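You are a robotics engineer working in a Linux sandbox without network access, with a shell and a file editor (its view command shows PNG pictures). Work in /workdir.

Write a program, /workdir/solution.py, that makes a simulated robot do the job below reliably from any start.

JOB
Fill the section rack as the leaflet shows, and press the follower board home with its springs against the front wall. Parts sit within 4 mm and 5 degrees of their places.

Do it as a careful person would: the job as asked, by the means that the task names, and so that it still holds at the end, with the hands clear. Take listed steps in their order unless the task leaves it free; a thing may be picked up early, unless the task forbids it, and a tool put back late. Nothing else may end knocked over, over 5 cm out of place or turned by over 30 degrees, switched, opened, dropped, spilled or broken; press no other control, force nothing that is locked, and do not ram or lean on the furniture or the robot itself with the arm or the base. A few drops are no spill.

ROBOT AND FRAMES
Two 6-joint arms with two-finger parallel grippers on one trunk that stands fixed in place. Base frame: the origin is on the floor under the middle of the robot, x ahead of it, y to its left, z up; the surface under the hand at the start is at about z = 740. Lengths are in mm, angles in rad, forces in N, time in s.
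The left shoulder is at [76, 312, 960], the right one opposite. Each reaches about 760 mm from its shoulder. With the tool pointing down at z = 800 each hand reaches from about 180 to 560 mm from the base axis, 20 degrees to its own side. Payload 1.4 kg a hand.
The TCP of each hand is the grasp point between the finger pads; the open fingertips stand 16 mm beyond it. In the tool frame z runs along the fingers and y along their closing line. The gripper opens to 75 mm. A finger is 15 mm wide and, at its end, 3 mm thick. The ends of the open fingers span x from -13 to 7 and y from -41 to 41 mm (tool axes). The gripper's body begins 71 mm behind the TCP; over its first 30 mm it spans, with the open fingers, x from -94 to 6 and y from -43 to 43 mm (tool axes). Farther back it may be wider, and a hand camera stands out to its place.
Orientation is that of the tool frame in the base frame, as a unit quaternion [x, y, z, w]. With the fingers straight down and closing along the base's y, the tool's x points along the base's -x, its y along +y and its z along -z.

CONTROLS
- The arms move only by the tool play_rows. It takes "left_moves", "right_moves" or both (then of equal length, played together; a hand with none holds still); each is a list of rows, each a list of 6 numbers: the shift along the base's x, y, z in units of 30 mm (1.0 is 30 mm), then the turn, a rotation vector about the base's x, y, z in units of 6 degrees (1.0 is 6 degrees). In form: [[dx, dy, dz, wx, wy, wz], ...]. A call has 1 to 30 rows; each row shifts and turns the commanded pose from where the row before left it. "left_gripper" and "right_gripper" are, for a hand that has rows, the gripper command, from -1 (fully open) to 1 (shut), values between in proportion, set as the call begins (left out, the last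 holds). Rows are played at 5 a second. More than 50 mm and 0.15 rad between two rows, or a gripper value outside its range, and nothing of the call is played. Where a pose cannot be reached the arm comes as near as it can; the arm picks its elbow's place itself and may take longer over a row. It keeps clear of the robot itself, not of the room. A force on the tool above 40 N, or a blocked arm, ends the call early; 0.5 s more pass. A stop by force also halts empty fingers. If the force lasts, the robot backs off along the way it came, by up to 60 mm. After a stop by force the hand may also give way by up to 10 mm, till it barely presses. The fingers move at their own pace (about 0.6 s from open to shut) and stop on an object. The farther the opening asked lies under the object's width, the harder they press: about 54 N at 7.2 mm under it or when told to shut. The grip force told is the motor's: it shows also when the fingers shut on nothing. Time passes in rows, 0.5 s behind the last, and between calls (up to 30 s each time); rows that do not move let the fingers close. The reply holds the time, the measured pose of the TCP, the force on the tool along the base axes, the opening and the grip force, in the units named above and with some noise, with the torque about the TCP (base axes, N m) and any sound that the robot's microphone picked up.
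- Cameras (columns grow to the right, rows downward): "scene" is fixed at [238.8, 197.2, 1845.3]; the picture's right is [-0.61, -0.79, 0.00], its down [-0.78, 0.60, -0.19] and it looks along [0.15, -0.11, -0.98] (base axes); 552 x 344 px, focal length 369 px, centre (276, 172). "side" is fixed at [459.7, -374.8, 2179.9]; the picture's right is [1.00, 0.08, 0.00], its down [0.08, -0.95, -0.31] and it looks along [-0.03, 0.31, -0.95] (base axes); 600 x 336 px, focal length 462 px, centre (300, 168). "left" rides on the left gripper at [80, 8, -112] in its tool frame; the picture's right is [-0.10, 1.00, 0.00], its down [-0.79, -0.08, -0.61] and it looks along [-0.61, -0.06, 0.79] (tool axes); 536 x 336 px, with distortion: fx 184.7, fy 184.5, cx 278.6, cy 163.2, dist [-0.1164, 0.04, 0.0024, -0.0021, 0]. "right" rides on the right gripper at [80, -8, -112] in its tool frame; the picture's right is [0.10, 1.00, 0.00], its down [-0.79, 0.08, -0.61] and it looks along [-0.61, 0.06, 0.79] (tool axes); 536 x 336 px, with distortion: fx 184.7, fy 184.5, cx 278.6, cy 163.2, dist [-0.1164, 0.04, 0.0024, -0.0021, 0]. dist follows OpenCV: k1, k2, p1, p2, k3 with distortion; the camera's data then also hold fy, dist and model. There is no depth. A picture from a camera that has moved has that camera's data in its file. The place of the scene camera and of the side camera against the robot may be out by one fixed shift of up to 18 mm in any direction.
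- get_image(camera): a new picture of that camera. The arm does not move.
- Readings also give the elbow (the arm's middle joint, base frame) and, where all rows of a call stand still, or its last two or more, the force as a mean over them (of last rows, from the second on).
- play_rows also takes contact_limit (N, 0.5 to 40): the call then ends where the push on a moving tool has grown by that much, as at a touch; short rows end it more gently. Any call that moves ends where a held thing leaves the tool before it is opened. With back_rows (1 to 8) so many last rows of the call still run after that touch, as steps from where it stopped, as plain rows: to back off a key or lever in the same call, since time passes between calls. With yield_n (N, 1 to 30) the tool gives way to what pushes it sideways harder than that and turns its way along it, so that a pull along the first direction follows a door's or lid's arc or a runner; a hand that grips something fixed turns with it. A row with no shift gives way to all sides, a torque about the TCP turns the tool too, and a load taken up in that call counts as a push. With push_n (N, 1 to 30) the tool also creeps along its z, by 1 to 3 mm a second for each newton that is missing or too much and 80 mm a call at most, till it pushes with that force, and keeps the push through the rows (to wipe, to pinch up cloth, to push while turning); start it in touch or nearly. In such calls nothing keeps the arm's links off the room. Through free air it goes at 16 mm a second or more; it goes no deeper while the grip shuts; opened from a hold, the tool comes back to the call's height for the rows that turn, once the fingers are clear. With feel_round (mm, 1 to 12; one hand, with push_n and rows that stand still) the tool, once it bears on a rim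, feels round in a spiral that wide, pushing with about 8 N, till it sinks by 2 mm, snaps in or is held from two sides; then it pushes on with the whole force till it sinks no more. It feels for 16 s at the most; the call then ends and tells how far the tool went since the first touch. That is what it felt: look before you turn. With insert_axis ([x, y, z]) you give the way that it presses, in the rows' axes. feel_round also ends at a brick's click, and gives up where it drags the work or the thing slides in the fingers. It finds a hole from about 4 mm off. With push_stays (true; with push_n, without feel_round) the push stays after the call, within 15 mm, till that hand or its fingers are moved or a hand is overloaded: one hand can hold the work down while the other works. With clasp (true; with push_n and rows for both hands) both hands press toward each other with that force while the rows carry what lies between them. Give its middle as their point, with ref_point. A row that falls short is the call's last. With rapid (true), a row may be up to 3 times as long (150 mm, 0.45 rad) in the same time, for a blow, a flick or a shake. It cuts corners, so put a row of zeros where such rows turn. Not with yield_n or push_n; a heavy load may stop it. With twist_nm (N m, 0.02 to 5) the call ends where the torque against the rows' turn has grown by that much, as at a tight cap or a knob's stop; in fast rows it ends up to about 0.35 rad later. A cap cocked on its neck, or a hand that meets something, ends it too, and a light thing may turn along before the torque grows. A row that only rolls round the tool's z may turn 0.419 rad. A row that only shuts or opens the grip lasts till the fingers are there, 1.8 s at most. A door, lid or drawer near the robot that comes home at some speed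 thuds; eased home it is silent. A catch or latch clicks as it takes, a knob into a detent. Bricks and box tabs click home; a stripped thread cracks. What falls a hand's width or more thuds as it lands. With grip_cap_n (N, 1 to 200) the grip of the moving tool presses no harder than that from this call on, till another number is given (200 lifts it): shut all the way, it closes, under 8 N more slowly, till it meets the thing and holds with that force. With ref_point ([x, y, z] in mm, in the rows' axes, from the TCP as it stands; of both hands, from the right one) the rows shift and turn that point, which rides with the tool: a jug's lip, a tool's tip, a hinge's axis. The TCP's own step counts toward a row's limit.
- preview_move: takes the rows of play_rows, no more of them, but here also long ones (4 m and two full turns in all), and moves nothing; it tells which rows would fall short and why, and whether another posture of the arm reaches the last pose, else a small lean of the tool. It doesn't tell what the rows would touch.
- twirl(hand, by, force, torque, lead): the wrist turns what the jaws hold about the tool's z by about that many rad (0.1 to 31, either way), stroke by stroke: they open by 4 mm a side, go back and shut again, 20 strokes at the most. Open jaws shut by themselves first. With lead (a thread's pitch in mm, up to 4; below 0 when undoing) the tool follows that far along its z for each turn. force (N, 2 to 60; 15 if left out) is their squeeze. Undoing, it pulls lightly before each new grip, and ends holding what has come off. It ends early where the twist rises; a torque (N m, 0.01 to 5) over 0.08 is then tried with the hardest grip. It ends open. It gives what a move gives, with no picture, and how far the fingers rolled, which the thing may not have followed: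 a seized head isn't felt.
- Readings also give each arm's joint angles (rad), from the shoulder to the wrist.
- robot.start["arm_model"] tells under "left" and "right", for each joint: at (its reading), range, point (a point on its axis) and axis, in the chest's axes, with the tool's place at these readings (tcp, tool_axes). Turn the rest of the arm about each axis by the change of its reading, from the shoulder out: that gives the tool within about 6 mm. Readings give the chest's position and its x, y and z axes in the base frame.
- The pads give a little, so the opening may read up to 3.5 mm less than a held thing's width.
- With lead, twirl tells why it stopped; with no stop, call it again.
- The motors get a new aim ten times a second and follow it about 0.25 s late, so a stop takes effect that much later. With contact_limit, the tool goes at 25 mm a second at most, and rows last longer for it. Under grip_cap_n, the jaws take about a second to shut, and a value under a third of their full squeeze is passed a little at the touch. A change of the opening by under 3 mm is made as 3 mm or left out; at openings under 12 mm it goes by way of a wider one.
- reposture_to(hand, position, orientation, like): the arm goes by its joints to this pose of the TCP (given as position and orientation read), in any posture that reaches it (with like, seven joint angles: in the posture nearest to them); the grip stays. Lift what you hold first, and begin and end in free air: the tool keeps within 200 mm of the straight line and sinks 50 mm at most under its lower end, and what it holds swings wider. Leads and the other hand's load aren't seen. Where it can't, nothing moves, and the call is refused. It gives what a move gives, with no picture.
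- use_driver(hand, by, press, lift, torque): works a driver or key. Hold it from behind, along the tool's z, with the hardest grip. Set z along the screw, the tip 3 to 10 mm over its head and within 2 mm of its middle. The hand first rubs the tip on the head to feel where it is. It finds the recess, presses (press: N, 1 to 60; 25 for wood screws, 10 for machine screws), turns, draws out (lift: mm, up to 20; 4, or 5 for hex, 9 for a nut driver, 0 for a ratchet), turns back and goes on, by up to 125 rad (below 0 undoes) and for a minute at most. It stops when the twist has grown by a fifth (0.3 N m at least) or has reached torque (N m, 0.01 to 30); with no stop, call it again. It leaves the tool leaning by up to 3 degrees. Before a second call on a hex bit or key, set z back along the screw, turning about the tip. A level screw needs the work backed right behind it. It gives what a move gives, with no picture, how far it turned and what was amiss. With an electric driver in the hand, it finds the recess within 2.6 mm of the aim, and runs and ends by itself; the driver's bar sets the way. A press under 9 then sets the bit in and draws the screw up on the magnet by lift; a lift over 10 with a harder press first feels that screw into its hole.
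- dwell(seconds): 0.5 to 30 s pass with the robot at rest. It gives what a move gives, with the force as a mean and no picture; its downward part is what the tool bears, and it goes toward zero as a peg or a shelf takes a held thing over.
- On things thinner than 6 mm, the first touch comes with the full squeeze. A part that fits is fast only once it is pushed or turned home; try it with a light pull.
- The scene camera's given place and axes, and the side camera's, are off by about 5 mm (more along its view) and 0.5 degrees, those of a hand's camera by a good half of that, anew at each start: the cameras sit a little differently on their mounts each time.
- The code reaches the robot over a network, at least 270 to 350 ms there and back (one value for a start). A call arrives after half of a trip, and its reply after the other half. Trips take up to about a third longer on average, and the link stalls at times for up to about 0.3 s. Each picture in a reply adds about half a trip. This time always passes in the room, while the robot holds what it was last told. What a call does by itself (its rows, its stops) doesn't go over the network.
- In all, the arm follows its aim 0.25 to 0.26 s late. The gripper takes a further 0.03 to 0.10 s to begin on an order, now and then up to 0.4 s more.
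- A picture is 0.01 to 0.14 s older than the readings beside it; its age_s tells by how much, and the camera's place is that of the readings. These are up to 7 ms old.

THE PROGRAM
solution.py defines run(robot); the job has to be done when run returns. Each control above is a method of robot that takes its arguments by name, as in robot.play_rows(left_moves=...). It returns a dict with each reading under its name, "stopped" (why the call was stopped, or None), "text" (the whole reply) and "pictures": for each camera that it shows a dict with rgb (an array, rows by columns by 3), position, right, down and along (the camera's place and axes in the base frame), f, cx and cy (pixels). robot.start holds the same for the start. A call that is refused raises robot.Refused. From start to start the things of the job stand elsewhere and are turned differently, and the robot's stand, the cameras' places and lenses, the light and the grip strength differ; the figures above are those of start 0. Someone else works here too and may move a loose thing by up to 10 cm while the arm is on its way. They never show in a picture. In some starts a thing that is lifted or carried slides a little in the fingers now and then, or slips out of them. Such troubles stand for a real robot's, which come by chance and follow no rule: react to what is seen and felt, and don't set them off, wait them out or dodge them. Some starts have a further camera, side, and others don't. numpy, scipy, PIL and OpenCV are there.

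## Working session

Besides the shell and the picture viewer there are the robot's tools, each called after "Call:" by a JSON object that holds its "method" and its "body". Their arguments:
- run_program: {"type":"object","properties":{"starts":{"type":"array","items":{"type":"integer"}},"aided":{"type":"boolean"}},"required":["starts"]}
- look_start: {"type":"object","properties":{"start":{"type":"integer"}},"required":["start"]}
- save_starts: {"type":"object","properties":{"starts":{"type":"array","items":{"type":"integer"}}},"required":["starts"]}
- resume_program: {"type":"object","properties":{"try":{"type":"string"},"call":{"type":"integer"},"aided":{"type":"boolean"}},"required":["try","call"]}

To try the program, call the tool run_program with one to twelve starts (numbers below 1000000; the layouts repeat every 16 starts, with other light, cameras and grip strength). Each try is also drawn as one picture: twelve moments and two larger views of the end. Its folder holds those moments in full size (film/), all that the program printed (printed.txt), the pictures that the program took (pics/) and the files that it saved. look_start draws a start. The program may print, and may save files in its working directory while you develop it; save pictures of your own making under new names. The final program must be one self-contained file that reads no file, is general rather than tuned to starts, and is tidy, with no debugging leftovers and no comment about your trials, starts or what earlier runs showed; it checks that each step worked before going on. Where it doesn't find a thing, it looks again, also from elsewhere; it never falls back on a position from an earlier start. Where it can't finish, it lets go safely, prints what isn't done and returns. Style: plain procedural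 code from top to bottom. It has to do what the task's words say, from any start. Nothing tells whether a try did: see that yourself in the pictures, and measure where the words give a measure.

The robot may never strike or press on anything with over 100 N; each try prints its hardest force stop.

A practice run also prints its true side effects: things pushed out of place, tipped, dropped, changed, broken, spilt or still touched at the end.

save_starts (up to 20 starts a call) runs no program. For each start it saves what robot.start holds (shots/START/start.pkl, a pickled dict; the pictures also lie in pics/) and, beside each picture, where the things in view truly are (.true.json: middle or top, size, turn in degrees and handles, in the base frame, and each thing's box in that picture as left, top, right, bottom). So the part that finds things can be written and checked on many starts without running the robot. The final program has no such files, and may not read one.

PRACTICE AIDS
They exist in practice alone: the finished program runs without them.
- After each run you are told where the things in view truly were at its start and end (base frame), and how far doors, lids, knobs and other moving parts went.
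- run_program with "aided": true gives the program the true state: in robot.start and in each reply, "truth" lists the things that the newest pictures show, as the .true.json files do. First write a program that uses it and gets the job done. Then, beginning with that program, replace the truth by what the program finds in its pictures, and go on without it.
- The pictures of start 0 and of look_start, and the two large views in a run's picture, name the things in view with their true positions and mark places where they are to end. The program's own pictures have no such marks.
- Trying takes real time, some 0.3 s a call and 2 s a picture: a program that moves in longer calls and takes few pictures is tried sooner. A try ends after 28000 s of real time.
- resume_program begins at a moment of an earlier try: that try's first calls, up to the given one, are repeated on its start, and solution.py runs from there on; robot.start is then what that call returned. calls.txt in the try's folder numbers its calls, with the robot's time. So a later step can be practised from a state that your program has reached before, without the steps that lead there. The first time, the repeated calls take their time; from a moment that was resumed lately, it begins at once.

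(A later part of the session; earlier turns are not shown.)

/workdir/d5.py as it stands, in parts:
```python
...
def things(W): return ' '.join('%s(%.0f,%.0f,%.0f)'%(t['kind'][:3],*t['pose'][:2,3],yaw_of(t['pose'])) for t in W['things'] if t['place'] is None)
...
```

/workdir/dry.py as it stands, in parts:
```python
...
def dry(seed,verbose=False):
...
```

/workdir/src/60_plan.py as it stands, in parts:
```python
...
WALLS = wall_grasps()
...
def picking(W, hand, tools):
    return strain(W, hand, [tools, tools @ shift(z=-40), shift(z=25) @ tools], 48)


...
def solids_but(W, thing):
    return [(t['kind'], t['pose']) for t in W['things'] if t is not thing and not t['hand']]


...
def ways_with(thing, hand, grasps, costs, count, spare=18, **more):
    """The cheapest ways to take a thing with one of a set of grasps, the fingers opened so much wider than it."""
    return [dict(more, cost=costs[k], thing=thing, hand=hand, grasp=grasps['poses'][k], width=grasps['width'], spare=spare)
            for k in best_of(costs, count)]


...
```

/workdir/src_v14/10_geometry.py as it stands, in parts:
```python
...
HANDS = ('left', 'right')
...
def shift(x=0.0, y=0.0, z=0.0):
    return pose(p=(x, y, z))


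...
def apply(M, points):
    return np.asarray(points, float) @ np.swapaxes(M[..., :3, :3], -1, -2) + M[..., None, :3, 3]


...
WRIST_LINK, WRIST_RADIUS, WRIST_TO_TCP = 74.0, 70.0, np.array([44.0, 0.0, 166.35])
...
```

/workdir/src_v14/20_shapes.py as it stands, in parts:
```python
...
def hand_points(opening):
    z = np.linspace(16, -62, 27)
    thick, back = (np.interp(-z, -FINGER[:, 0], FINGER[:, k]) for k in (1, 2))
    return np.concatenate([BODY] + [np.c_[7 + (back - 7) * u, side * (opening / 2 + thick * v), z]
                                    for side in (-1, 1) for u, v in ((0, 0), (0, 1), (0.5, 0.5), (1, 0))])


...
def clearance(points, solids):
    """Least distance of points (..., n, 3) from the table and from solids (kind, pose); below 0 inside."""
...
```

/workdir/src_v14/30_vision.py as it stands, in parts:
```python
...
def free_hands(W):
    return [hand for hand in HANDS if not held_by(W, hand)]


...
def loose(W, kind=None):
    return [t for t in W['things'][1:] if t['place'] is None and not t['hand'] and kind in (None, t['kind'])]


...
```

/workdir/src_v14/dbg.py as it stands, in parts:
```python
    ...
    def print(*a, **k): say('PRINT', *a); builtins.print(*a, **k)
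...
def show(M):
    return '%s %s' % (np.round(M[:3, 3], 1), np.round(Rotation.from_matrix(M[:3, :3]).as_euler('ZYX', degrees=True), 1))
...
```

```bash
cd /workdir; cat src/50_paths.py src/65_handle.py src/80_job.py
```

```text
# ---------------------------------------------------------------- ways through the air

CEILING = TABLE + RACK_HEIGHT
MARGIN = np.radians(2.5)


def carried_points(W, hand):
    thing = held_by(W, hand)
    load = [apply(thing['pose'], thing_points(thing['kind']))] if thing else []
    return np.concatenate([hand_points(W['opening'][hand])] + load)


def joint_steps(a, b, step=0.07):
    n = int(np.abs((b - a) * [1, 1, 0.8, 0.6, 0.6, 0.5]).max() / step) + 1
    return a + (b - a) * np.arange(1, n + 1)[:, None] / n


def raised(W, hand, q, points, height):
    """The same arm with its shoulder raised until all points are above a height."""
    q = q.copy()
    for _ in range(8):
        short = height - apply(true_tool(hand, W['cal'][hand], q), points)[..., 2].min(-1)
        q[..., 1] -= np.maximum(short, 0) / 500
    return q


def way_up(W, hand, start, height):
    """Motor angles that lift the hand's or its load's lowest point straight up, leaning outward where the wrist needs it."""
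    points, M = carried_points(W, hand), start
    low = apply(M, points)
    low = low[low[:, 2] < low[:, 2].min() + 8].mean(0)
    out = np.r_[low[:2] - shoulder(hand)[:2], 0]
    axis = np.cross(out / np.linalg.norm(out), [0, 0, 1])
    path, lean = [joints_for(hand, W['cal'][hand], start)], 0.0
    while apply(M, points)[:, 2].min() < height:
        for lean in np.arange(lean, 40):
            M = shift(*low + [0, 0, 12 * len(path)]) @ turn(*axis * lean) @ shift(*-low) @ start
            q = joints_for(hand, W['cal'][hand], M)
            if slack(q) > min(MARGIN, slack(path[0])):
                break
        else:
            break
        path.append(q)
    return path


def is_in_reach(W, hand, M):
    q = joints_for(hand, W['cal'][hand], M)
    return slack(q) > 0 and body_room(hand, q) > -5


def ceiling_for(W, hand, M):
    """How high things reach on a hand's way to M. A lost section may lie on the rack.

    The other hand's load counts where the way begins or ends at it."""
    things, load = loose(W), held_by(W, other(hand))
    if load and gap(np.array([tool_of(W, hand), M])[:, :3, 3], load['kind'], pose_of(W, load)) < 60:
        things.append(load)
    tops = [apply(pose_of(W, t), thing_points(t['kind']))[:, 2].max() for t in things]
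    return max([CEILING + 65 * (missing(W, 'section') > 0)] + tops)


def travel(W, hand, M, floor=TABLE):
    """Take the hand, with what it holds, over everything on the table and down to M, but not below a floor."""
    need(is_in_reach(W, hand, M), f'a pose is out of the {hand} arm\'s reach')
    points, ceiling = carried_points(W, hand), ceiling_for(W, hand, M)
    goal = raised(W, hand, joints_for(hand, W['cal'][hand], M), points, floor)
    path = way_up(W, hand, tool_of(W, hand), ceiling + 12)[1:]
    start = path[-1] if path else W['joints'][hand]
    over = raised(W, hand, np.r_[[start], joint_steps(start, goal)], points, ceiling + 32)
    path += list(joint_steps(start, over[0], 0.04)) + list(over) + [over[-1]] + list(joint_steps(over[-1], goal, 0.025))
    follow(W, hand, np.array(path))


def aim(W, hand, eye, target):
    """The tool's pose that has its camera at the eye and the target in the free part of the picture."""
    d = np.subtract(target, eye)
    M = turn(z=np.degrees(np.arctan2(d[1], d[0]))) @ turn(y=20 - np.degrees(np.arctan2(np.hypot(d[0], d[1]), -d[2]))) @ DOWN
    return shift(*(eye - apply(M, [W['mount'][hand][:3, 3]])[0])) @ M


def parking(W, hand, aside=380):
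    return aim(W, hand, (220, aside * SIDE[hand], 1100), (420, (aside + 20) * SIDE[hand], 800))


def park(W, hand):
    travel(W, hand, parking(W, hand), CEILING + 32)


def watch(W, hand, busy):
    """Take the idle hand to where its camera shows the rack from the side, or further out, clear of the other hand's poses."""
    if held_by(W, hand):
        return park(W, hand)
    middle = apply(rack_of(W)['pose'], [(0, 0, 130)])[0]
    room = cKDTree(apply(np.array(busy), carried_points(W, other(hand))).reshape(-1, 3))
    goals = [aim(W, hand, (max(middle[0] - 200, 190), middle[1] + aside * SIDE[hand], 1060), middle)
             for aside in (220, 260, 300, 350, 400, 460)] + [parking(W, hand, aside) for aside in (380, 470, 560)]
    goal = max((M for M in goals if is_in_reach(W, hand, M)), key=lambda M: min(90, room.query(apply(M, hand_points(75)))[0].min()))
    if error_to(W, hand, goal) > 20:
        travel(W, hand, goal, CEILING + 32)
        set_grip(W, hand, 75)


# ---------------------------------------------------------------- looking and holding

PINCH = shift(z=8)
# How a thing may have slid and swung between the fingers, the small slides first.
SLIDES = np.array([PINCH @ shift(x, 0, z) @ turn(y=angle) @ inverse(PINCH)
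                   for x, z, angle in product(sorted(range(-36, 37, 3), key=abs), range(-9, 19, 3), np.arange(-27, 28, 1.5))])


def refit(W, views, wanted, wide=False, slide=np.eye(4)):
    """The merit and the estimate that views give if the wanted things have moved a little, or widely, or slid."""
    trial = fork(W)
    rack, things = rack_of(trial), []
    moved_to(trial, rack, rack['pose'], (4 if wide else 1) * spread_of(1, 1, 0, 0, 0, 0.3))
    for thing, copy in zip(W['things'], trial['things']):
        if thing in wanted and thing['hand']:
            # boards stay square to the pads
            give = {'follower': 0.5, 'separator': 0.1}.get(thing['kind'], 1)
            copy['pose'] = slide @ copy['pose']
            unsettle(trial, [copy], PINCH, (3 if wide else 1) * spread_of(1, 0.2 * give, 1, 0.7 * give, 1, 0.4 * give))
        elif thing in wanted and copy is not rack and (thing['kind'] == 'section' or thing not in placed(W)):
            unsettle(trial, [copy], copy['pose'], (4 if wide else 1) * spread_of(2.5, 2.5, 0, 0, 0, 1.5))
        # separators in their stand are too easily taken for one another
        if thing in wanted or thing['kind'] != 'separator' or thing not in loose(W):
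            things.append(copy)
    return update(trial, views, things, 14 if wide else len(views)), trial


def estimate(W, views, wanted, thorough):
    """Of the small, the wide and the sliding moves of the wanted things, take that which fits the views best."""
    score, first = refit(W, views, wanted)
    results = [(score + 10, first)]
    copies = [(thing, copy) for thing, copy in zip(W['things'], first['things']) if thing in wanted]
    for thing, copy in copies:
        if thing['hand'] and (len(views) > 1 or thing['kind'] == 'section'):
            slides = SLIDES if thorough or not is_seen(copy, 0.6) else SLIDES[:len(SLIDES) // 5]
            for slide in slides[likeliest(first, views, thing['kind'], tool_of(first, thing['hand']) @ slides @ thing['pose'])]:
                if apart(thing['kind'], slide @ thing['pose'], copy['pose']) > 2.5:
                    results.append(refit(W, views, wanted, slide=slide))
    if not all(is_seen(copy, 0.62) for _, copy in copies):
        results.append(refit(W, views, wanted, wide=True))
    adopt(W, max(results, key=lambda result: result[0])[1])


def look(W, hands, *wanted, thorough=False):
    """Take pictures into the estimate; they must show the wanted things."""
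    estimate(W, [snap(W, hand) for hand in hands], wanted, thorough)
    for thing in wanted:
        need(is_seen(thing, 0.58 if thing['kind'] == 'rack' else 0.47), f"the {thing['kind']} is not where it should be")


def is_gripping(W, hand, width):
    return max(0.45, width - 6) < W['opening'][hand] < width + 2.5


def grab(W, way):
    """Find the thing from close by and shut the fingers on it."""
    hand, thing, grasp = way['hand'], way['thing'], way['grasp']
    travel(W, hand, pose_of(W, thing) @ grasp @ shift(z=-40), CEILING - 30 * (grasp[2, 2] > -0.7))
    set_grip(W, hand, way['width'] + way['spare'])
    look(W, HANDS if thing['hand'] else [hand], thing)
    at = pose_of(W, thing) @ grasp
    settle(W, hand, at @ shift(z=-25), 3)
    if way['spare'] < 10:
        settle(W, hand, at @ shift(z=-14), 0.9)
        go_through(W, hand, [at], 2)
    settle(W, hand, at, 1.3)
    set_grip(W, hand, 0)
    need(is_gripping(W, hand, way['width']), f"the fingers have missed the {thing['kind']}")


def note_grip(W, way):
    """The fingers centre a thing and turn it square to them, but a section can rock on its thin rail."""
    hand, thing, rail = way['hand'], way['thing'], way['width'] > 30
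    off = untwist(inverse(tool_of(W, hand)) @ pose_of(W, thing) @ way['grasp'] @ PINCH) - untwist(PINCH)
    thing.update(hand=hand, width=way['width'])
    put_at(W, thing, PINCH @ twist(off * [1, 0, 1, rail, 1, 0]) @ inverse(way['grasp'] @ PINCH),
           spread_of(1.5, 0.5, 1.5, 2 if rail else 0.25, 1.5, 0.3), PINCH)


def lift(W, way):
    """Lift the grabbed thing a little and see how it lies in the hand."""
    hand, thing = way['hand'], way['thing']
    thing['home'] = thing['pose']
    note_grip(W, way)
    go_through(W, hand, [shift(z=25) @ tool_of(W, hand)])
    need(is_gripping(W, hand, way['width']), f"the {thing['kind']} has slipped out")
    look(W, [hand], thing)


def let_go(W, hand, opening, M, spread):
    """Open the fingers and note that the held thing stands at about M."""
    thing = held_by(W, hand)
    follow(W, hand, [W['joints'][hand]])
    set_grip(W, hand, opening)
    thing['hand'] = None
    put_at(W, thing, M, spread)


def back_off(W, hand):
    go_through(W, hand, [tool_of(W, hand) @ shift(z=-40)])


def marks_of(thing):
    """Marks on the tool by which a held thing is steered: the ends of its foot and a point above."""
    x = HALF[thing['kind']][0]
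    return apply(thing['pose'], [(x, 0, 0), (-x, 0, 0), (0, 0, 40)])


def way_down(W, thing, spot):
    return way_up(W, thing['hand'], shift(z=12) @ spot @ inverse(thing['pose']), CEILING + 12)[::-1]


def set_down(W, thing, spot):
    """Stand the held thing on a spot of the table."""
    hand = thing['hand']
    travel(W, hand, true_tool(hand, W['cal'][hand], way_down(W, thing, spot)[0]))
    look(W, HANDS, thing, thorough=True)
    follow(W, hand, way_down(W, thing, spot), learn=True)
    look(W, HANDS, thing)
    settle(W, hand, shift(z=8) @ spot @ inverse(thing['pose']), 1.5, marks_of(thing))
    follow(W, hand, [nodded(hand, W['joints'][hand], mm) for mm in (3, 6, 9, 12, 14)])
    let_go(W, hand, thing['width'] + 16, upright(pose_of(W, thing), spot[2, 3]), standing(thing['kind'], 2, 1))
    back_off(W, hand)
    look(W, [hand], thing)


def make_room(W, way, goal):
    """Take the idle hand out of the way that the other will go, to a thing and on to its goal."""
    at, to = way['thing']['pose'] @ way['grasp'], goal @ way['grasp']
    ends = [tool_of(W, way['hand']), shift(z=40) @ at, at, shift(z=140) @ at, shift(z=40) @ to, to]
    watch(W, other(way['hand']), ends[:1] + [M for A, B in zip(ends, ends[1:]) for M in between(A, B, 40)])


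def drag(W, way):
    """Slide the rack over the table to its goal."""
    hand, rack = way['hand'], way['thing']
    make_room(W, way, way['goal'])
    grab(W, way)
    rack.setdefault('home', rack['pose'])
    hold = inverse(rack['pose']) @ tool_of(W, hand)
    go_through(W, hand, [shift(z=2) @ M @ hold for M in (rack['pose'], way['goal'])] + [way['goal'] @ hold], 6)
    follow(W, hand, [W['joints'][hand]])
    set_grip(W, hand, way['width'] + 18)
    moved_to(W, rack, upright(tool_of(W, hand) @ inverse(hold), TABLE), standing('rack', 3, 2))
    back_off(W, hand)
    look(W, [hand], rack)


def push(W, way):
    """Push the rack over the table to its goal, with the open fingers against the outside of a wall."""
    hand, rack, clear = way['hand'], way['thing'], way['clear'] @ way['grasp']
    make_room(W, way, way['goal'])
    travel(W, hand, shift(z=40) @ rack['pose'] @ clear)
    set_grip(W, hand, way['width'])
    look(W, HANDS, rack)
    settle(W, hand, rack['pose'] @ clear, 3)
    shove(W, hand, way['goal'] @ way['grasp'])
    gone = (tool_of(W, hand) - rack['pose'] @ way['grasp'])[:2, 3]
    moved_to(W, rack, shift(*gone) @ rack['pose'], standing('rack', 5, 3))
    go_through(W, hand, [rack['pose'] @ clear, shift(z=40) @ rack['pose'] @ clear], 6)
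    look(W, HANDS, rack)


def move(W, way):
    """Stand a part on another spot of the table; a fallen section is turned upright on the way."""
    thing, lie = way['thing'], way.get('lie', np.eye(4))
    as_found = dict(way, grasp=lie @ way['grasp'])
    make_room(W, as_found, shift(z=140) @ way['goal'] @ inverse(lie))
    grab(W, as_found)
    if 'lie' in way:
        thing.update(kind='section', pose=thing['pose'] @ lie)
    lift(W, way)
    set_down(W, thing, way['goal'])


def hand_over(W, way):
    """Hold the follower up in the air and let the other hand take it."""
    taker, thing = way['hand'], way['thing']
    giver = other(taker)
    park(W, taker)
    travel(W, giver, way['goal'] @ inverse(thing['pose']))
    watch(W, taker, [tool_of(W, giver)])
    look(W, HANDS, thing, thorough=True)
    grab(W, way)
    note_grip(W, way)
    set_grip(W, giver, way['width'] + 18)
    back_off(W, giver)
    park(W, giver)
    need(is_gripping(W, taker, way['width']), 'the follower has slipped out')


def nodded(hand, q, mm):
    """Motor angles with the shoulder alone lowered so that the tool sinks by so much."""
    reach = np.linalg.norm((forward(hand, q)[:3, 3] - shoulder(hand))[:2]) - 20
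    return q + [0, mm / reach, 0, 0, 0, 0]


# ---------------------------------------------------------------- the job

# The left camera's places and what it looks at; the right one's are their mirror images.
LOOKOUTS = (((220, 380, 1100), (420, 400, 800)), ((170, 300, 1090), (290, 150, 790)), ((230, 200, 1110), (430, 20, 830)),
            ((330, 280, 1060), (450, 20, 830)), ((330, 480, 1060), (460, 280, 800)), ((230, 520, 1070), (430, 500, 800)),
            ((340, 170, 1050), (560, 220, 800)), ((300, 240, 1060), (450, 430, 790)), ((210, 150, 1070), (310, 330, 790)))


def survey(W, stray):
    """Views of the whole table by the free hands, from places that stray from the lookouts by up to so much."""
    views = []
    for hand in free_hands(W):
        set_grip(W, hand, 75)
        for lookout in LOOKOUTS:
            eye, target = (np.array(lookout) + W['random'].uniform(-stray, stray, (2, 3)) * [1, 1, 0]) * [1, SIDE[hand], 1]
            if is_in_reach(W, hand, aim(W, hand, eye, target)):
                travel(W, hand, aim(W, hand, eye, target), CEILING + 32)
                views.append(snap(W, hand))
        park(W, hand)
    return views


def note_table(W):
    """The stands stay where the boards were found. The table reaches as far as things stand on it, and on at its ends.

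    Its back is left to the leaflet."""
    W['stands'] = [('stand', t['pose']) for t in loose(W) if t['kind'] in ('separator', 'follower')]
    feet = np.concatenate([apply(M, foot_points(kind))[:, :2] for kind, M in solids_but(W, None)])
    W['table'] = feet.min(0) - [0, 160], np.array([rack_of(W)['pose'][0, 3] + 90, feet[:, 1].max() + 160])


def take_stock(W):
    """Find the rack and, if both hands are free, the loose parts."""
    views = []
    for stray in (0, 30, 45):
        views += survey(W, stray)
        found = find_rack_again(W, views) if W['things'] else find_rack(W, views)
        if found and (len(free_hands(W)) < 2 or find_parts(W, views)):
            break
    need(found, 'the rack is not to be found')
    if 'table' not in W:
        note_table(W)


def clear_rack(W):
    """A section that has fallen upright into an open cell stays there. Any other on the rack is stood on the table."""
    for thing in loose(W, 'leaning section') if len(placed(W)) >= len(SLOTS) else []:
        M = in_rack(W, thing)
        cells = [place for kind, places in STEPS if kind == 'section' for place in spins(kind, open_places(W, places))]
        place = min(cells, key=lambda place: apart('section', M, place))
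        if (np.abs(untwist(inverse(place) @ M)) < spread_of(60, 25, 30, 15, 15, 15)).all():
            thing.update(kind='section', place=place)
            W['row'] = place[1, 3]
    while things := [t for t in loose(W) if gap([middle_of(t['kind'], t['pose'])], 'rack', rack_of(W)['pose']) < 20]:
        way = best_righting(W, things)
        need(way, 'a section lies on the rack and cannot be taken')
        move(W, way)


def bring_rack_near(W):
    """Drag the rack to where the arms are sure of its far places; sections in its way are moved aside first."""
    for _ in range(6):
        way = best_rack_move(W)
        if way is None:
            return
        swept, blockers = in_the_way(W, way['goal'])
        if blockers:
            aside = best_move(W, blockers, swept)
            need(aside, 'there is no room to bring the rack nearer')
            move(W, aside)
        else:
            drag(W, way)


def pick_up(W, kind, places):
    """Pick up a part for one of the places. A section that can't be held well for them is first stood up or elsewhere."""
    rack = rack_of(W)['pose']
    least, hand, grasp = easiest_hold(W, rack, kind, places)
    way = best_way_in(W, kind, places)
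    for _ in range(4 * (kind == 'section')):
        if way and way['cost'] < least + 5:
            break
        aside = best_move(W, loose(W, kind), [], (hand, grasp))
        if not aside and not way:
            aside = best_move(W, loose(W, kind), [], (other(hand), grasp)) or best_righting(W, loose(W))
        if not aside:
            break
        move(W, aside)
        way = best_way_in(W, kind, places)
    need(loose(W, kind), f'a {kind} is missing or cannot be stood up')
    need(way, f'no {kind} can be brought to its place')
    make_room(W, way, rack @ arrival(W, way['hand'], kind, way['goal']))
    grab(W, way)
    lift(W, way)


def fetch(W, kind, places):
    """Get a part into a hand that can bring it to one of the places. Returns the part and its place."""
    if len(free_hands(W)) == 2:
        pick_up(W, kind, places)
    else:
        park(W, free_hands(W)[0])
    thing = next(t for t in W['things'] if t['hand'])
    for _ in range(5 * (kind == 'follower')):
        way = best_takeover(W, thing, places[0])
        if not way:
            break
        hand_over(W, way)
    return thing, best_place(W, thing, places)[1]


def check_parts(W):
    """Bring both cameras to the rack and see to its newest parts."""
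    for hand in HANDS:
        watch(W, hand, [tool_of(W, other(hand))])
    seat_parts(W)


def fill_rack(W):
    if placed(W) and len(free_hands(W)) == 2:
        check_parts(W)
    for kind, places in STEPS:
        while open_places(W, places):
            insert(W, *fetch(W, kind, open_places(W, places)))
            seat_parts(W)


def take_rack_back(W):
    """Push the filled rack back to where it stood, and see that its parts still sit."""
    rack = rack_of(W)
    home = rack.get('home', rack['pose'])
    for _ in range(5):
        way = best_push(W, home)
        if way is None:
            break
        push(W, way)
        check_parts(W)
    need(np.linalg.norm((rack['pose'] - home)[:2, 3]) < 45, 'the rack does not go back to its place')


def clear_hands(W):
    """Let go of all but a part that is still safely carried, and draw the hands back."""
    for hand in HANDS:
        thing = held_by(W, hand)
        if thing and thing['place'] is not None:
            let_go(W, hand, thing['width'] + 5, rack_of(W)['pose'] @ thing['place'], PLAY[thing['kind']])
        elif thing and not is_gripping(W, hand, thing['width']):
            forget(W, [thing])
        elif not thing and W['reading'][hand + '_grasp_force'] > 5:
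            set_grip(W, hand, W['opening'][hand] + 8)
        M = tool_of(W, hand)
        if hand in free_hands(W) and M[2, 3] < ceiling_for(W, hand, M) + 20 and is_in_reach(W, hand, M @ shift(z=-40)):
            back_off(W, hand)
    for hand in sorted(HANDS, key=lambda hand: -SIDE[hand] * tool_of(W, hand)[1, 3]):
        park(W, hand)
        anchor(W, hand)


def put_back(W, boards):
    """Stand a held section on the table and, if told, a held board in its stand."""
    for thing in [t for t in W['things'] if t['hand']]:
        if thing['kind'].endswith('section'):
            spot = best_spot(W, thing)
            need(spot is not None, 'there is no free spot for a section')
            set_down(W, thing, spot)
        elif boards:
            set_down(W, thing, thing['home'])


def put_back_by_touch(W):
    """Lower what is still held until it bears on something, at the spot that it came from, and let it go."""
    for hand in set(HANDS) - set(free_hands(W)):
        thing = held_by(W, hand)
        travel(W, hand, true_tool(hand, W['cal'][hand], way_down(W, thing, thing['home'])[0]))
        read(W, W['robot'].play_rows(**{hand + '_moves': [[0, 0, -0.2, 0, 0, 0]] * 25}, contact_limit=15))
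        W['command'][hand] = forward(hand, W['joints'][hand])
        let_go(W, hand, 75, thing['home'], standing(thing['kind'], 10, 5))


def work(W):
    """Returns None if the job is done, or else why not. It is given up when several fresh looks bring it no further."""
    progress, reason = [], None
    while progress.count(len(placed(W))) < 4:
        progress.append(len(placed(W)))
        try:
            clear_hands(W)
            take_stock(W)
            put_back(W, boards=False)
            clear_rack(W)
            bring_rack_near(W)
            fill_rack(W)
            take_rack_back(W)
            return None
        except (Trouble, W['robot'].Refused) as trouble:
            reason = str(trouble)
            print(f'Taking a fresh look, since {reason}.')
    return reason


def run(robot):
    W = new_world(robot)
    reason = work(W)
    for attempt in range(4):
        try:
            if attempt > 1:
                put_back_by_touch(W)
            clear_hands(W)
            put_back(W, boards=True)
            clear_hands(W)
            break
        except (Trouble, robot.Refused) as trouble:
            print(f'The hands are not clear yet, since {trouble}.')
    if reason is not None:
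        left_out = [kind for kind, places in STEPS for _ in open_places(W, places)]
        print(f"Not done, since {reason}. Still to go in: {', '.join(left_out) or 'nothing'}.")
```

```bash
cd /workdir; cat dry.py drysum.py d11.py d7.py build.sh final.sh; nproc
```

```text
# kinematic dry run of the whole job on synthetic layouts (no physics, no pictures)
import os; os.environ['OMP_NUM_THREADS']=os.environ['OPENBLAS_NUM_THREADS']='1'
import core
from core import *
from multiprocessing import Pool
G=core.__dict__
CALS=[pickle.load(open(f,'rb'))['cal'] for f in sorted(glob.glob('runs/06[28]*/s9.pkl'))]
def layout(seed):
    r=np.random.default_rng(seed); X=r.choice([375,425,475,525],p=[.15,.35,.3,.2]); Y=r.choice([-100,-50,0,50,100,150,200],p=[.04,.18,.2,.18,.2,.16,.04])
    yaw=(-90,0,90,180,r.uniform(-180,180))[seed//1000%100]+r.uniform(-12,12)
    rack=shift(X+r.uniform(-42,42),Y+r.uniform(-28,15),TABLE)@turn(z=yaw)
    T=[('rack',rack)]+[('separator',shift(X,Y+y,TABLE+8)) for y in (389,356,321)]+[('follower',shift(X,Y-359.6,TABLE+8)@turn(z=180))]
    for x0,s in product((-78,10,-175,105),(1,-1)):
        for k in range(2000):
            far=1+k/60; out=abs(x0)>90; wild=out and r.random()<0.3
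            x=x0+r.normal()*(12+10*(x0>90))*far+(x0>90)*wild*40; y=s*(228+r.normal()*20*far-wild*r.uniform(0,130))
            M=shift(X+x,Y+y,TABLE)@turn(z=-90+(r.uniform(-90,90) if out and r.random()<0.3 else r.normal()*10))
            if -215<x<175 and apply(M,foot_points("section"))[:,0].min()>160 and (x<90 or abs(y)>125) and abs(y)<275 and all(gap(apply(M,grid(-54,54,-24,24,0,0,5)),k2,N)>(20 if k2!='section' else 12) for k2,N in T): break
        else: return layout(seed+100000)
        T.append(('section',M))
    return X,Y,T
def arm_points(hand,q):
    s=SIDE[hand]; heading,fore=-s*q[0],q[1]+q[2]-FOREARM_BEND; lean=np.pi-q[1]-q[2]-q[3]
    r=20+np.cumsum([UPPER_ARM*np.sin(q[1]),FOREARM*np.sin(fore),WRIST_LINK*np.sin(lean)]); z=np.cumsum([UPPER_ARM*np.cos(q[1]),FOREARM*np.cos(fore),-WRIST_LINK*np.cos(lean)])
    P=np.c_[r*np.cos(heading),r*np.sin(heading),z]+shoulder(hand)
    return np.r_[np.linspace(P[0],P[1],9),P[2:]]
ORIG={k:G[k] for k in ('grab','push','need','insert','travel')}
def dry(seed,verbose=False):
    X,Y,T=layout(seed); log=[]; t0=time.process_time(); warn=[]; state={'travel':False}
    def follow(W,hand,path,learn=False):
        o=other(hand); held=held_by(W,hand)
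        if state['travel']:
            pts=carried_points(W,hand); tools=true_tool(hand,W['cal'][hand],np.array(path)[3:])
            if len(tools):
                P=apply(tools,pts); c=clearance(P,solids_but(W,held)).min()
                d=cKDTree(apply(tool_of(W,o),carried_points(W,o))).query(P.reshape(-1,3))[0].min()
                if c<1: warn.append('hit%.0f@%d'%(c,len(log)))
                if held and np.minimum(np.maximum(P[...,0]-170,P[...,2]-910),P[...,0]-110).min()<-12: warn.append('load%.0f@%d'%(np.minimum(np.maximum(P[...,0]-170,P[...,2]-910),P[...,0]-110).min(),len(log)))
                A=cKDTree(arm_points(o,W['joints'][o])); d2=min(A.query(P.reshape(-1,3))[0].min()-40,min(A.query(arm_points(hand,q))[0].min() for q in path)-80)
                if d2<10: warn.append('arms%.0f@%d'%(d2,len(log)))
                if d<15: warn.append('hands%.0f@%d'%(d,len(log)))
                if body_room(hand,np.array(path)).min()<-12: warn.append('body%.0f@%d'%(body_room(hand,np.array(path)).min(),len(log)))
                if np.degrees(slack(np.array(path)).min())<-1: warn.append('limit%.0f@%d'%(np.degrees(slack(np.array(path)).min()),len(log)))
        W['joints'][hand]=np.array(path[-1])
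    def travel(W,*a):
        state['travel']=True
        try: ORIG['travel'](W,*a)
        finally: state['travel']=False
    def take_stock(W):
        if not W['things']:
            for k,M in T: add_thing(W,k,M,standing(k,1,1))
            note_table(W)
    def grab(W,way):
        log.append('%s%s%.0f'%(way['thing']['kind'][:3],way['hand'][0].upper(),way['cost'])); ORIG['grab'](W,way)
    def push(W,way):
        log.append('push%s%.0f'%(way['hand'][0].upper(),way['cost'])); ORIG['push'](W,way)
    def insert(W,*a):
        log[-1]+='*'; ORIG['insert'](W,*a)
    def need(c,why):
        if not c: log.append('!!'+'>'.join(x.name for x in traceback.extract_stack() if x.name in G and x.name not in('need',))[-40:])
        ORIG['need'](c,why)
    def set_grip(W,hand,opening): W['opening'][hand]=opening or (held_by(W,hand) or {}).get('width',10)
    G.update(follow=follow,travel=travel,take_stock=take_stock,grab=grab,push=push,insert=insert,need=need,set_grip=set_grip,anchor=lambda W,h:None,look=lambda *a,**k:None,is_gripping=lambda *a:True,print=lambda *a:None)
    class R: Refused=KeyboardInterrupt; start=start_of(1)
    W=new_world(R); W['cal']=copy.deepcopy(CALS[seed%len(CALS)])
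    f='v/passes%d.pkl'%(seed%len(CALS))
    if os.path.exists(f): W['passes']=pickle.load(open(f,'rb'))
    try: clear_hands(W); take_stock(W); bring_rack_near(W); fill_rack(W); take_rack_back(W); reason=None
    except Trouble as e: reason=str(e)
    except Exception: reason=traceback.format_exc()[-500:]
    if 'passes' in W and not os.path.exists(f): pickle.dump(W['passes'],open(f+str(seed),'wb')); os.rename(f+str(seed),f)
    rack=rack_of(W); off=np.linalg.norm((rack['pose']-T[0][1])[:2,3])
    return dict(seed=seed,reason=reason,W=W,T=T,text='%d (%d,%d) rack %.0f,%.0f,%.0f %s | %s | off %.0f %s %.0fs'%(seed,X,Y,*T[0][1][:2,3],yaw_of(T[0][1]),'OK' if reason is None else 'FAIL '+reason,' '.join(log),off,' '.join(warn),time.process_time()-t0))
def job(seed): return dry(seed)['text']
if __name__=='__main__':
    seeds=eval(sys.argv[1])
    with Pool(int(os.environ.get('N',2))) as p:
        for r in p.imap(job,seeds): builtins.print(r,flush=True)
import sys,re,collections
L=[l.rstrip() for l in open(sys.argv[1]) if re.match(r'\d+ \(',l)]; lim=float(sys.argv[2]) if len(sys.argv)>2 else 9
for k in range(5):
    C=[l for l in L if int(l.split()[0])//1000%100==k]
    if not C: continue
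    print('== class',(-90,0,90,180,'any')[k],len(C),dict(collections.Counter(re.search(r'(OK|FAIL [^|]*)',l)[1][:32] for l in C)))
    for l in C:
        head,steps,tail=l.split('|'); worst=max([0]+[float(x) for x in re.findall(r'(?:sec|sep)[LR](\d+)',steps)])
        warn=re.findall(r'(?:hit|hands|body|limit|load|arms)\S+',tail); off=float(tail.split()[1])
        if 'FAIL' in head or worst>lim or warn or off>45: print(l[:230])
from d5 import *
W=world(104); W['things']=W['things'][:1]; rack_of(W)['pose']=shift(415,124,TABLE)@turn(z=-99); t=add_thing(W,'section',shift(680,335,TABLE)@turn(z=-49),standing('section',1,1))
c=WALLS['costs']+picking(W,'left',t['pose']@WALLS['poses'])
for g,x in zip(WALLS['poses'],c):
    M=t['pose']@g; q=joints_for('left',W['cal']['left'],M)
    print(show(M),round(x,1),np.degrees(q).round(),clearance(apply(M,[-WRIST_TO_TCP]),[]).round(),clearance(apply(M,hand_points(21)),[]).round())
for h in HANDS:
  for a in (380,470,560): print(is_in_reach(W,h,parking(W,h,a)),np.degrees(joints_for(h,W['cal'][h],parking(W,h,a))).round(),parking(W,h,a)[:3,3].round(),apply(parking(W,h,a),hand_points(75))[:,2].min())
from d5 import *
for seed in eval(sys.argv[1]):
    r=dry(seed); W=r['W']; print(r['text']); print('   ',things(W),W['table'])
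    for t in loose(W,'section'): print('   picks',[(w['hand'],round(w['cost'],1)) for w in picks(W,t)][:12], [(h,round(picking(W,h,t['pose']@TOPS['section']['poses']).min(),1)) for h in HANDS])
    for k,P in STEPS:
        for p in open_places(W,P): print('   place',k,(rack_of(W)['pose']@p)[:2,3].round(),[round(easiest_hold(W,rack_of(W)['pose'],k,[p],[h])[0],1) for h in HANDS])
#!/bin/bash
# dev build: sources + helpers + the given run file
cat /workdir/src/[0-8]*.py /workdir/src/dbg.py "$@" > /workdir/solution.py
python3 -m py_compile /workdir/solution.py
#!/bin/bash
cat /workdir/src/[0-8]*.py > /workdir/solution.py
python3 -m py_compile /workdir/solution.py
2
```

```bash
cd /workdir; cat d5.py; cat src/dbg.py; cat ex/r20.py; cat > d12.py <<'E'
from d5 import *
r=dry(104); W=r['W']; print(r['text']); print(things(W))
for t in loose(W,'section'):
    print(show(t['pose']), free_hands(W))
    for hand in HANDS:
        c=WALLS['costs']+picking(W,hand,t['pose']@WALLS['poses']); print(hand,c.round(1))
        for way in ways_with(t,hand,WALLS,c,24):
            at=t['pose']@way['grasp']; solids=solids_but(W,t)
            tools = np.array([at, at @ shift(z=-20), at @ shift(z=-40), shift(z=30) @ at @ shift(z=-40)])
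            print(show(at),clearance(apply(tools, [-WRIST_TO_TCP]), solids).min().round(),WRIST_RADIUS,clearance(apply(tools, hand_points(way['width'] + way['spare'])), solids).min().round())
E
python3 d12.py
```

```text
from dry import *
def world(seed):
    X,Y,T=layout(seed)
    class R: Refused=KeyboardInterrupt; start=start_of(1)
    W=new_world(R); W['cal']=copy.deepcopy(CALS[seed%len(CALS)])
    for k,M in T: add_thing(W,k,M,standing(k,1,1))
    note_table(W); W['passes']=pickle.load(open('v/passes%d.pkl'%(seed%len(CALS)),'rb')); return W
def things(W): return ' '.join('%s(%.0f,%.0f,%.0f)'%(t['kind'][:3],*t['pose'][:2,3],yaw_of(t['pose'])) for t in W['things'] if t['place'] is None)
if __name__=='__main__':
  for seed in eval(sys.argv[1]):
    W=world(seed); print(seed,things(W),W['table'][0].round()); rack=rack_of(W)['pose']
    for dy in range(140,-101,-40):
        row=''
        for dx in range(-200,21,20):
            g=shift(dx,dy)@rack; b=in_the_way(W,g)[1]
            row+=' %4.0f%s%s'%(rack_cost(W,g),'!' if any(t['kind']!='section' for t in b) else len(b),'x' if apply(g,foot_points('rack'))[:,0].min()<=max(W['table'][0][0]-30,215) else ' ')
        print('%4d'%dy,row)

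# ---- development helpers
import pickle, copy, time, builtins, os, traceback
np.set_printoptions(suppress=True, linewidth=200, precision=2)
LOG = []
KINDS = {'section rack': 'rack', 'comb section': 'section', 'separator': 'separator', 'sprung follower board': 'follower'}
OFFLINE = os.environ.get('OFFLINE') == '1'
if not OFFLINE:
    OUT = open('out.txt', 'w', buffering=1)
    def say(*a, **k): builtins.print(*a, file=OUT, **k)
    def print(*a, **k): say('PRINT', *a); builtins.print(*a, **k)
else:
    say = builtins.print
def freeze(W):
    return copy.deepcopy({k: v for k, v in W.items() if k not in ('robot', 'reading', 'views')})
def save_log():
    pickle.dump(LOG, open('log.pkl', 'wb'))
def truth_things(truth):
    out = []
    for t in truth:
        if t['name'] in KINDS and abs(t['centre'][1]) < 650:
            M = shift(t['centre'][0], t['centre'][1], t['foot_top_z'][0]) @ turn(z=t['yaw'])
            if KINDS[t['name']] == 'follower': M = M @ shift(y=5.6)
            out.append((KINDS[t['name']], M))
    return out
def overlay(W, view, k=2):
    im = np.clip(view['rgb'][..., ::-1] * (220 / np.percentile(view['rgb'], 97)), 0, 255).astype(np.uint8)
    im = cv2.resize(im, None, fx=k, fy=k, interpolation=cv2.INTER_CUBIC)
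    if not W['things']: return im
    uv, n, style, J, owner, edge = edge_points(W, view, W['things'], np.zeros(len(W['cov'])))
    for u, o in zip((uv + .5) * k - .5, owner):
        cv2.circle(im, (int(round(u[0])), int(round(u[1]))), 1, (0, 0, 255) if W['things'][o]['hand'] else (0, 200, 0), -1)
    return im
def show(M):
    return '%s %s' % (np.round(M[:3, 3], 1), np.round(Rotation.from_matrix(M[:3, :3]).as_euler('ZYX', degrees=True), 1))
def showv(M):
    v = untwist(M); return '%s %s' % (np.round(v[:3], 1), np.round(np.degrees(v[3:]), 1))
def showcal(W, h):
    c = W['cal'][h]; return '%s dq %s sag %s base %s mount %s %s' % (h[0], np.degrees(c[OFFSET]).round(1), np.degrees(c[SAG]).round(1), c[BASE].round(1), c[MOUNT][:3].round(1), np.degrees(c[MOUNT][3:]).round(1))
def centre_of(W, t): return apply(pose_of(W, t), [[0, 0, HEIGHT[t['kind']] / 2]])[0]
def truth_rel(W, t):
    T = W.get('truth')
    try:
        r = [x for x in T if x['name'] == 'section rack'][0]
        c = centre_of(W, t); x = min((x for x in T if KINDS.get(x['name']) == t['kind']), key=lambda x: np.linalg.norm(np.subtract(x['centre'], c)))
    except Exception: return ''
    R = shift(*r['centre'][:2], TABLE) @ turn(z=r['yaw'])
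    return 'T %s tilt %s foot %.0f R %.0f %.0f %.0f' % (apply(inverse(R), [x['centre']])[0].round(1), x['tilt'], x['foot_top_z'][0] - TABLE, *r['centre'][:2], r['yaw'])
def est_rel(W, t):
    M = in_rack(W, t); z = foot_heights(W, t)
    N = M @ turn(z=180 * (M[0, 0] < 0))
    return 'c %s z %.1f..%.1f rot %s' % (apply(M, [[0, 0, HEIGHT[t['kind']] / 2]])[0].round(1), z.min(), z.max(), np.degrees(untwist(N)[3:]).round(1))
def save_state(W, name):
    pickle.dump(freeze(W), open(name + '.pkl', 'wb')); say('STATE', name, 't', W['reading']['t'], 'calls', CALLS[0])
def load_state(robot, f):
    W = pickle.load(open(f, 'rb')); W['robot'] = Counted(robot); read(W, robot.start)
    if placed(W): W.setdefault('row', min(t['place'][1, 3] for t in placed(W) if t['kind'] == 'section' or len(placed(W)) < 4))
    return W
CALLS = [0]; NPIC = [0]; VIEWS = []; NSTATE = [0]
class Counted:
    def __init__(s, r): s.r = r; s.start = r.start; s.Refused = r.Refused
    def __getattr__(s, n):
        f = getattr(s.r, n)
        def g(*a, **k):
            CALLS[0] += 1
            r = f(*a, **k)
            if n == 'get_image': s.truth = r.get('truth') or []
            else:
                L = [l for l in r.get('text', '').split('\n') if l and not l.startswith(('t:', 'left_', 'right_', 'chest', 'truth', 'truly'))]
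                if r.get('stopped') or any('reach' in l or 'ound' in l or 'heard' in l for l in L): say('  !!', n, r.get('stopped'), [l[:300] for l in L], [np.degrees(np.delete(r[h + '_joint angles'], 2)).round() for h in HANDS if h + '_moves' in k])
            return r
        return g
def wrap(name):
    def deco(f):
        inner = globals()[name]
        globals()[name] = lambda *a, **k: f(inner, *a, **k)
    return deco
def caller(): return [f.name for f in traceback.extract_stack() if f.name not in ('<lambda>', '_', 'caller', 'seen_heights')][-1]
def verdict(robot):
    T = []
    for c in ('scene', 'left', 'right'): T += [t for t in robot.get_image(camera=c).get('truth') or [] if t not in T]
    r = [x for x in T if x['name'] == 'section rack']
    if not r: return
    R = inverse(shift(*r[0]['centre'][:2], TABLE) @ turn(z=r[0]['yaw'])); worst = []
    for kind, places in STEPS:
        for M in places:
            want = apply(M, [(0, -4.5 * (kind == 'follower'), HEIGHT[kind] / 2)])[0]
            c = [(np.linalg.norm(apply(R, [x['centre']])[0] - want), min(x['tilt'], 180 - x['tilt']), abs((x['yaw'] - r[0]['yaw'] + 90) % 180 - 90)) for x in T if KINDS.get(x['name']) == kind]
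            worst.append(min(c) if c else (999, 0, 0))
    say('VERDICT', np.max(worst, 0).round(1), [round(w[0]) for w in worst])
@wrap('make_view')
def _(f, W, hand, picture): return dict(f(W, hand, picture), rgb=picture['rgb'])
if not OFFLINE:
    @wrap('new_world')
    def _(f, robot):
        W = f(robot); W['robot'] = Counted(robot); return W
    @wrap('snap')
    def _(f, W, hand):
        v = f(W, hand); VIEWS.append(v)
        W['truth'] = (W.get('truth', []) if len(VIEWS) > 1 else []) + W['robot'].truth
        return v
    @wrap('look')
    def _(f, W, hands, *wanted, **kw):
        VIEWS.clear(); before = freeze(W); NPIC[0] += 1; who = caller()
        try: f(W, hands, *wanted, **kw)
        finally:
            LOG.append(dict(kind='look', n=NPIC[0], before=before, wanted=[W['things'].index(t) for t in wanted], views=[{k: x for k, x in v.items() if k not in ('image', 'slopes')} for v in VIEWS], truth=W.get('truth')))
            pickle.dump(LOG.pop(), open('look_%03d.pkl' % NPIC[0], 'wb'))
            cv2.imwrite('ov_%03d.jpg' % NPIC[0], np.vstack([overlay(W, v) for v in VIEWS]))
            t = wanted[-1]
            say('  %3d %-9s %s' % (NPIC[0], who[:9], '/'.join('%d' % (100 * t['seen'][1]) + '(%d)' % t['seen'][0] * (t['seen'][0] < 30) for t in wanted)), est_rel(W, t) if t['kind'] != 'rack' else show(t['pose']), truth_rel(W, t))
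    @wrap('take_stock')
    def _(f, W):
        VIEWS.clear(); before = freeze(W); NSTATE[0] += 1
        try: f(W)
        finally:
            pickle.dump((before, [{k: x for k, x in v.items() if k not in ('image', 'slopes')} for v in VIEWS], W.get('truth')), open('stock_%d.pkl' % NSTATE[0], 'wb'))
            say('stock', len(VIEWS), 'views', ' '.join('%s(%.0f,%.0f,%.0f)' % (t['kind'][:3], *t['pose'][:2, 3], yaw_of(t['pose'])) for t in W['things'] if t['place'] is None))
            for h in HANDS: say('  ', showcal(W, h))
        save_state(W, 's%d' % NSTATE[0])
    @wrap('grab')
    def _(f, W, way):
        t = way['thing']
        say('--', t['kind'], W['things'].index(t), 'at', t['pose'][:2, 3].round(), way['hand'], 'cost %.1f' % way['cost'], 'G', show(way['grasp']), '->', way.get('goal', np.eye(4))[:2, 3].round(), round(yaw_of(way.get('goal', np.eye(4)))), 't', W['reading']['t'])
        try: f(W, way)
        finally: say('      grip', W['opening'][way['hand']])
    @wrap('clear_hands')
    def _(f, W):
        NSTATE[0] += 1; save_state(W, 's%d' % NSTATE[0]); return f(W)
    @wrap('fetch')
    def _(f, W, *a):
        NSTATE[0] += 1; save_state(W, 's%d' % NSTATE[0]); return f(W, *a)
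    @wrap('let_go')
    def _(f, W, hand, *a):
        say('      let go', est_rel(W, held_by(W, hand)), 'open %.0f' % a[0]); f(W, hand, *a)
    @wrap('line_up')
    def _(f, W, t, M, *a):
        f(W, t, M, *a); say('      lined    ', est_rel(W, t), 'q3 %.0f' % np.degrees(W['joints'][t['hand']][2]))
    @wrap('need')
    def _(f, c, why):
        if not c: say('TROUBLE', why, 'in', '>'.join(x.name for x in traceback.extract_stack() if x.name not in ('<lambda>', '_') and x.name in globals()))
        f(c, why)
    @wrap('run')
    def _(f, robot):
        try: f(robot)
        except Exception: say(traceback.format_exc()[-900:]); builtins.print('CRASH')
        verdict(robot)
if not OFFLINE:
    @wrap('push')
    def _(f, W, way):
        t = way['thing']
        say('-- push', t['pose'][:2, 3].round(), way['hand'], 'cost %.1f' % way['cost'], 'G', show(way['grasp']), '->', way['goal'][:2, 3].round(), 'home', show(t['home']), 't', W['reading']['t'])
        f(W, way)

def run(robot):
    f = max(((np.linalg.norm(np.subtract(pickle.load(open(f, 'rb'))['joints']['left'], np.delete(robot.start['left_joint angles'], 2))) * -1, f) for f in FILES))[1]
    W = load_state(robot, f); say(f)
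    force = 'right' if '224' in f else 'left'
    inner = placing
    globals()['placing'] = lambda W, rack, hand, kind, place, grasps: inner(W, rack, hand, kind, place, grasps) + (0 if hand == force else np.inf)
    try:
        kind, places = STEPS[-1]
        insert(W, *fetch(W, kind, places)); seat_parts(W)
    except Exception: say(traceback.format_exc()[-900:])
    verdict(robot)
FILES = ['/workdir/runs/068_start224/s14.pkl', '/workdir/runs/068_start232/s14.pkl']
104 (525,100) rack 515,104,-99 FAIL no section can be brought to its place | racL8 sepL2* sepL0* sepL0* secL1* secL1* secL0* secL1* secR1* secR3 secL0* secR6 secL0* !!fill_rack>fetch>pick_up | off 102  26s
rac(415,124,-99) fol(525,-260,180) sec(680,335,-49)
[680.4 335.1 740. ] [-49.4   0.    0. ] ['left', 'right']
left [3.  inf 3.  inf 3.2 inf 3.6 inf 4.2 inf inf inf inf inf inf inf inf inf inf inf inf inf inf inf 4.6 inf 3.  inf 3.2 inf 3.6 inf 4.2 inf inf inf inf inf inf inf inf inf inf inf inf inf inf inf]
[627.4 358.8 802.7] [-139.4   48.   180. ] 116.0 70.0 -8.0
[626.6 358.1 801.4] [-139.4   54.   180. ] 99.0 70.0 -6.0
[694.9 278.4 801.4] [-139.4   54.   180. ] 98.0 70.0 -14.0
[625.9 357.5 800. ] [-139.4   60.  -180. ] 82.0 70.0 -6.0
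[694.2 277.8 800. ] [-139.4   60.  -180. ] 81.0 70.0 -15.0
[693.7 277.3 798.5] [-139.4   66.  -180. ] 64.0 70.0 -14.0
[625.3 357.  798.5] [-139.4   66.  -180. ] 64.0 70.0 -8.0
[624.8 356.6 796.9] [-139.4   72.   180. ] 44.0 70.0 -19.0
[693.2 276.9 796.9] [-139.4   72.   180. ] 45.0 70.0 -19.0
[695.7 279.1 802.7] [-139.4   48.   180. ] 113.0 70.0 -11.0
right [inf inf inf inf inf inf inf inf inf inf inf inf inf inf inf inf inf inf inf inf inf inf inf inf inf inf inf inf inf inf inf inf inf inf inf inf inf inf inf inf inf inf inf inf inf inf inf inf]
```

```bash
cd /workdir; cat > d12.py <<'E'
from d5 import *
r=dry(104); W=r['W']
t=loose(W,'section')[0]; hand='left'
c=WALLS['costs']+picking(W,hand,t['pose']@WALLS['poses'])
for way in ways_with(t,hand,WALLS,c,3):
    at=t['pose']@way['grasp']; solids=solids_but(W,t)
    tools = np.array([at, at @ shift(z=-20), at @ shift(z=-40), shift(z=30) @ at @ shift(z=-40)])
    P=apply(tools, hand_points(way['width'] + way['spare']))
    print(show(at),clearance(P,[]).round(),[(k,M[:2,3].round(),clearance(P,[(k,M)]).round()) for k,M in solids if clearance(P,[(k,M)]).min()<5])
E
python3 d12.py; sed -n 90,157p src/20_shapes.py
```

```text
[627.4 358.8 802.7] [-139.4   48.   180. ] [39. 53. 66. 96.] [('rack', array([415., 124.]), array([-2., -3., -4., -2.])), ('separator', array([476., 115.]), array([13.,  0., -1., 11.])), ('section', array([510., 164.]), array([ 2., -8., -7.,  0.])), ('section', array([459., 172.]), array([18.,  4., -2.,  7.]))]
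[626.6 358.1 801.4] [-139.4   54.   180. ] [24. 36. 48. 78.] [('rack', array([415., 124.]), array([-4., -5., -6., -6.])), ('separator', array([476., 115.]), array([12., -1.,  1.,  1.])), ('section', array([510., 164.]), array([ 1., -6., -6., -5.])), ('section', array([459., 172.]), array([17.,  1., -5., -5.]))]
[694.9 278.4 801.4] [-139.4   54.   180. ] [24. 36. 48. 78.] [('rack', array([415., 124.]), array([-4., -5., -5., -5.])), ('section', array([510., 164.]), array([  7.,  -3., -14.,  -5.]))]
        along += [d / np.linalg.norm(d)] * n
        styles += [style] * n
        numbers += [number] * n
    return {'points': np.array(points), 'along': np.array(along), 'style': np.array(styles),
            'edge': np.array(numbers), 'boxes': np.array(boxes, float)}


SHAPES = {kind: sampled(kind) for kind in HEIGHT}


def finger_points(side, opening):
    return np.array([(x, side * (opening / 2 + y), z) for z, thick, back in FINGER
                     for x in (back, 7) for y in (0, thick)], float)


def hand_boxes(opening):
    w = opening / 2
    return np.array([box(-94, 8, -46, 46, -220, -62), box(60, 102, -28, 28, -133, -89), box(-10, 7, -w - 7, w + 7, -5, 16),
                     box(-30, 7, -w - 14, w + 14, -25, -5), box(-62, 7, -w - 24, w + 24, -62, -25)], float)


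BODY = np.r_[grid(-94, 8, -46, 46, -101, -62), grid(55, 107, -33, 33, -138, -84), grid(-80, -8, -36, 36, -200, -125, 40)]
CORNERS = [(x, s * y, z) for s in (-1, 1)
           for x, y, z in ((102, 28, -133), (102, 28, -89), (-94, 46, -62), (-25, 42, -20), (0, 32, 16), (-80, 0, -200))]


def hand_points(opening):
    z = np.linspace(16, -62, 27)
    thick, back = (np.interp(-z, -FINGER[:, 0], FINGER[:, k]) for k in (1, 2))
    return np.concatenate([BODY] + [np.c_[7 + (back - 7) * u, side * (opening / 2 + thick * v), z]
                                    for side in (-1, 1) for u, v in ((0, 0), (0, 1), (0.5, 0.5), (1, 0))])


def body_room(hand, q):
    """How far the hand and its camera keep from the robot's shoulders and from the wider deck below them."""
    X = apply(forward(hand, q), CORNERS)
    return np.minimum(np.maximum(X[..., 0] - 170, X[..., 2] - 910), X[..., 0] - 110).min(-1)


def thing_points(kind):
    (x, y), h = HALF[kind], HEIGHT[kind]
    return grid(-x, x, -y, y, 0, h, 15.0)


def middle_of(kind, M):
    return apply(M, [(0, 0, HEIGHT[kind] / 2)])[0]


def foot_points(kind):
    x, y = HALF[kind]
    return grid(-x, x, -y, y, 0, 0, 15.0)


def clearance(points, solids):
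    """Least distance of points (..., n, 3) from the table and from solids (kind, pose); below 0 inside."""
    least = points[..., 2].min(-1) - TABLE
    for kind, M in solids:
        local = apply(inverse(M), points)
        for low, high in SHAPES[kind]['boxes']:
            out = np.abs(local - (low + high) / 2) - (high - low) / 2
            least = np.minimum(least, (np.linalg.norm(np.maximum(out, 0), axis=-1) + np.minimum(out.max(-1), 0)).min(-1))
    return least


def gap(points, kind, M):
    """Least level distance of points (..., n, 3) from the ground that a thing covers."""
    out = np.abs(apply(inverse(M), points)[..., :2]) - HALF[kind]
    return np.linalg.norm(np.maximum(out, 0), axis=-1).min(-1)
```

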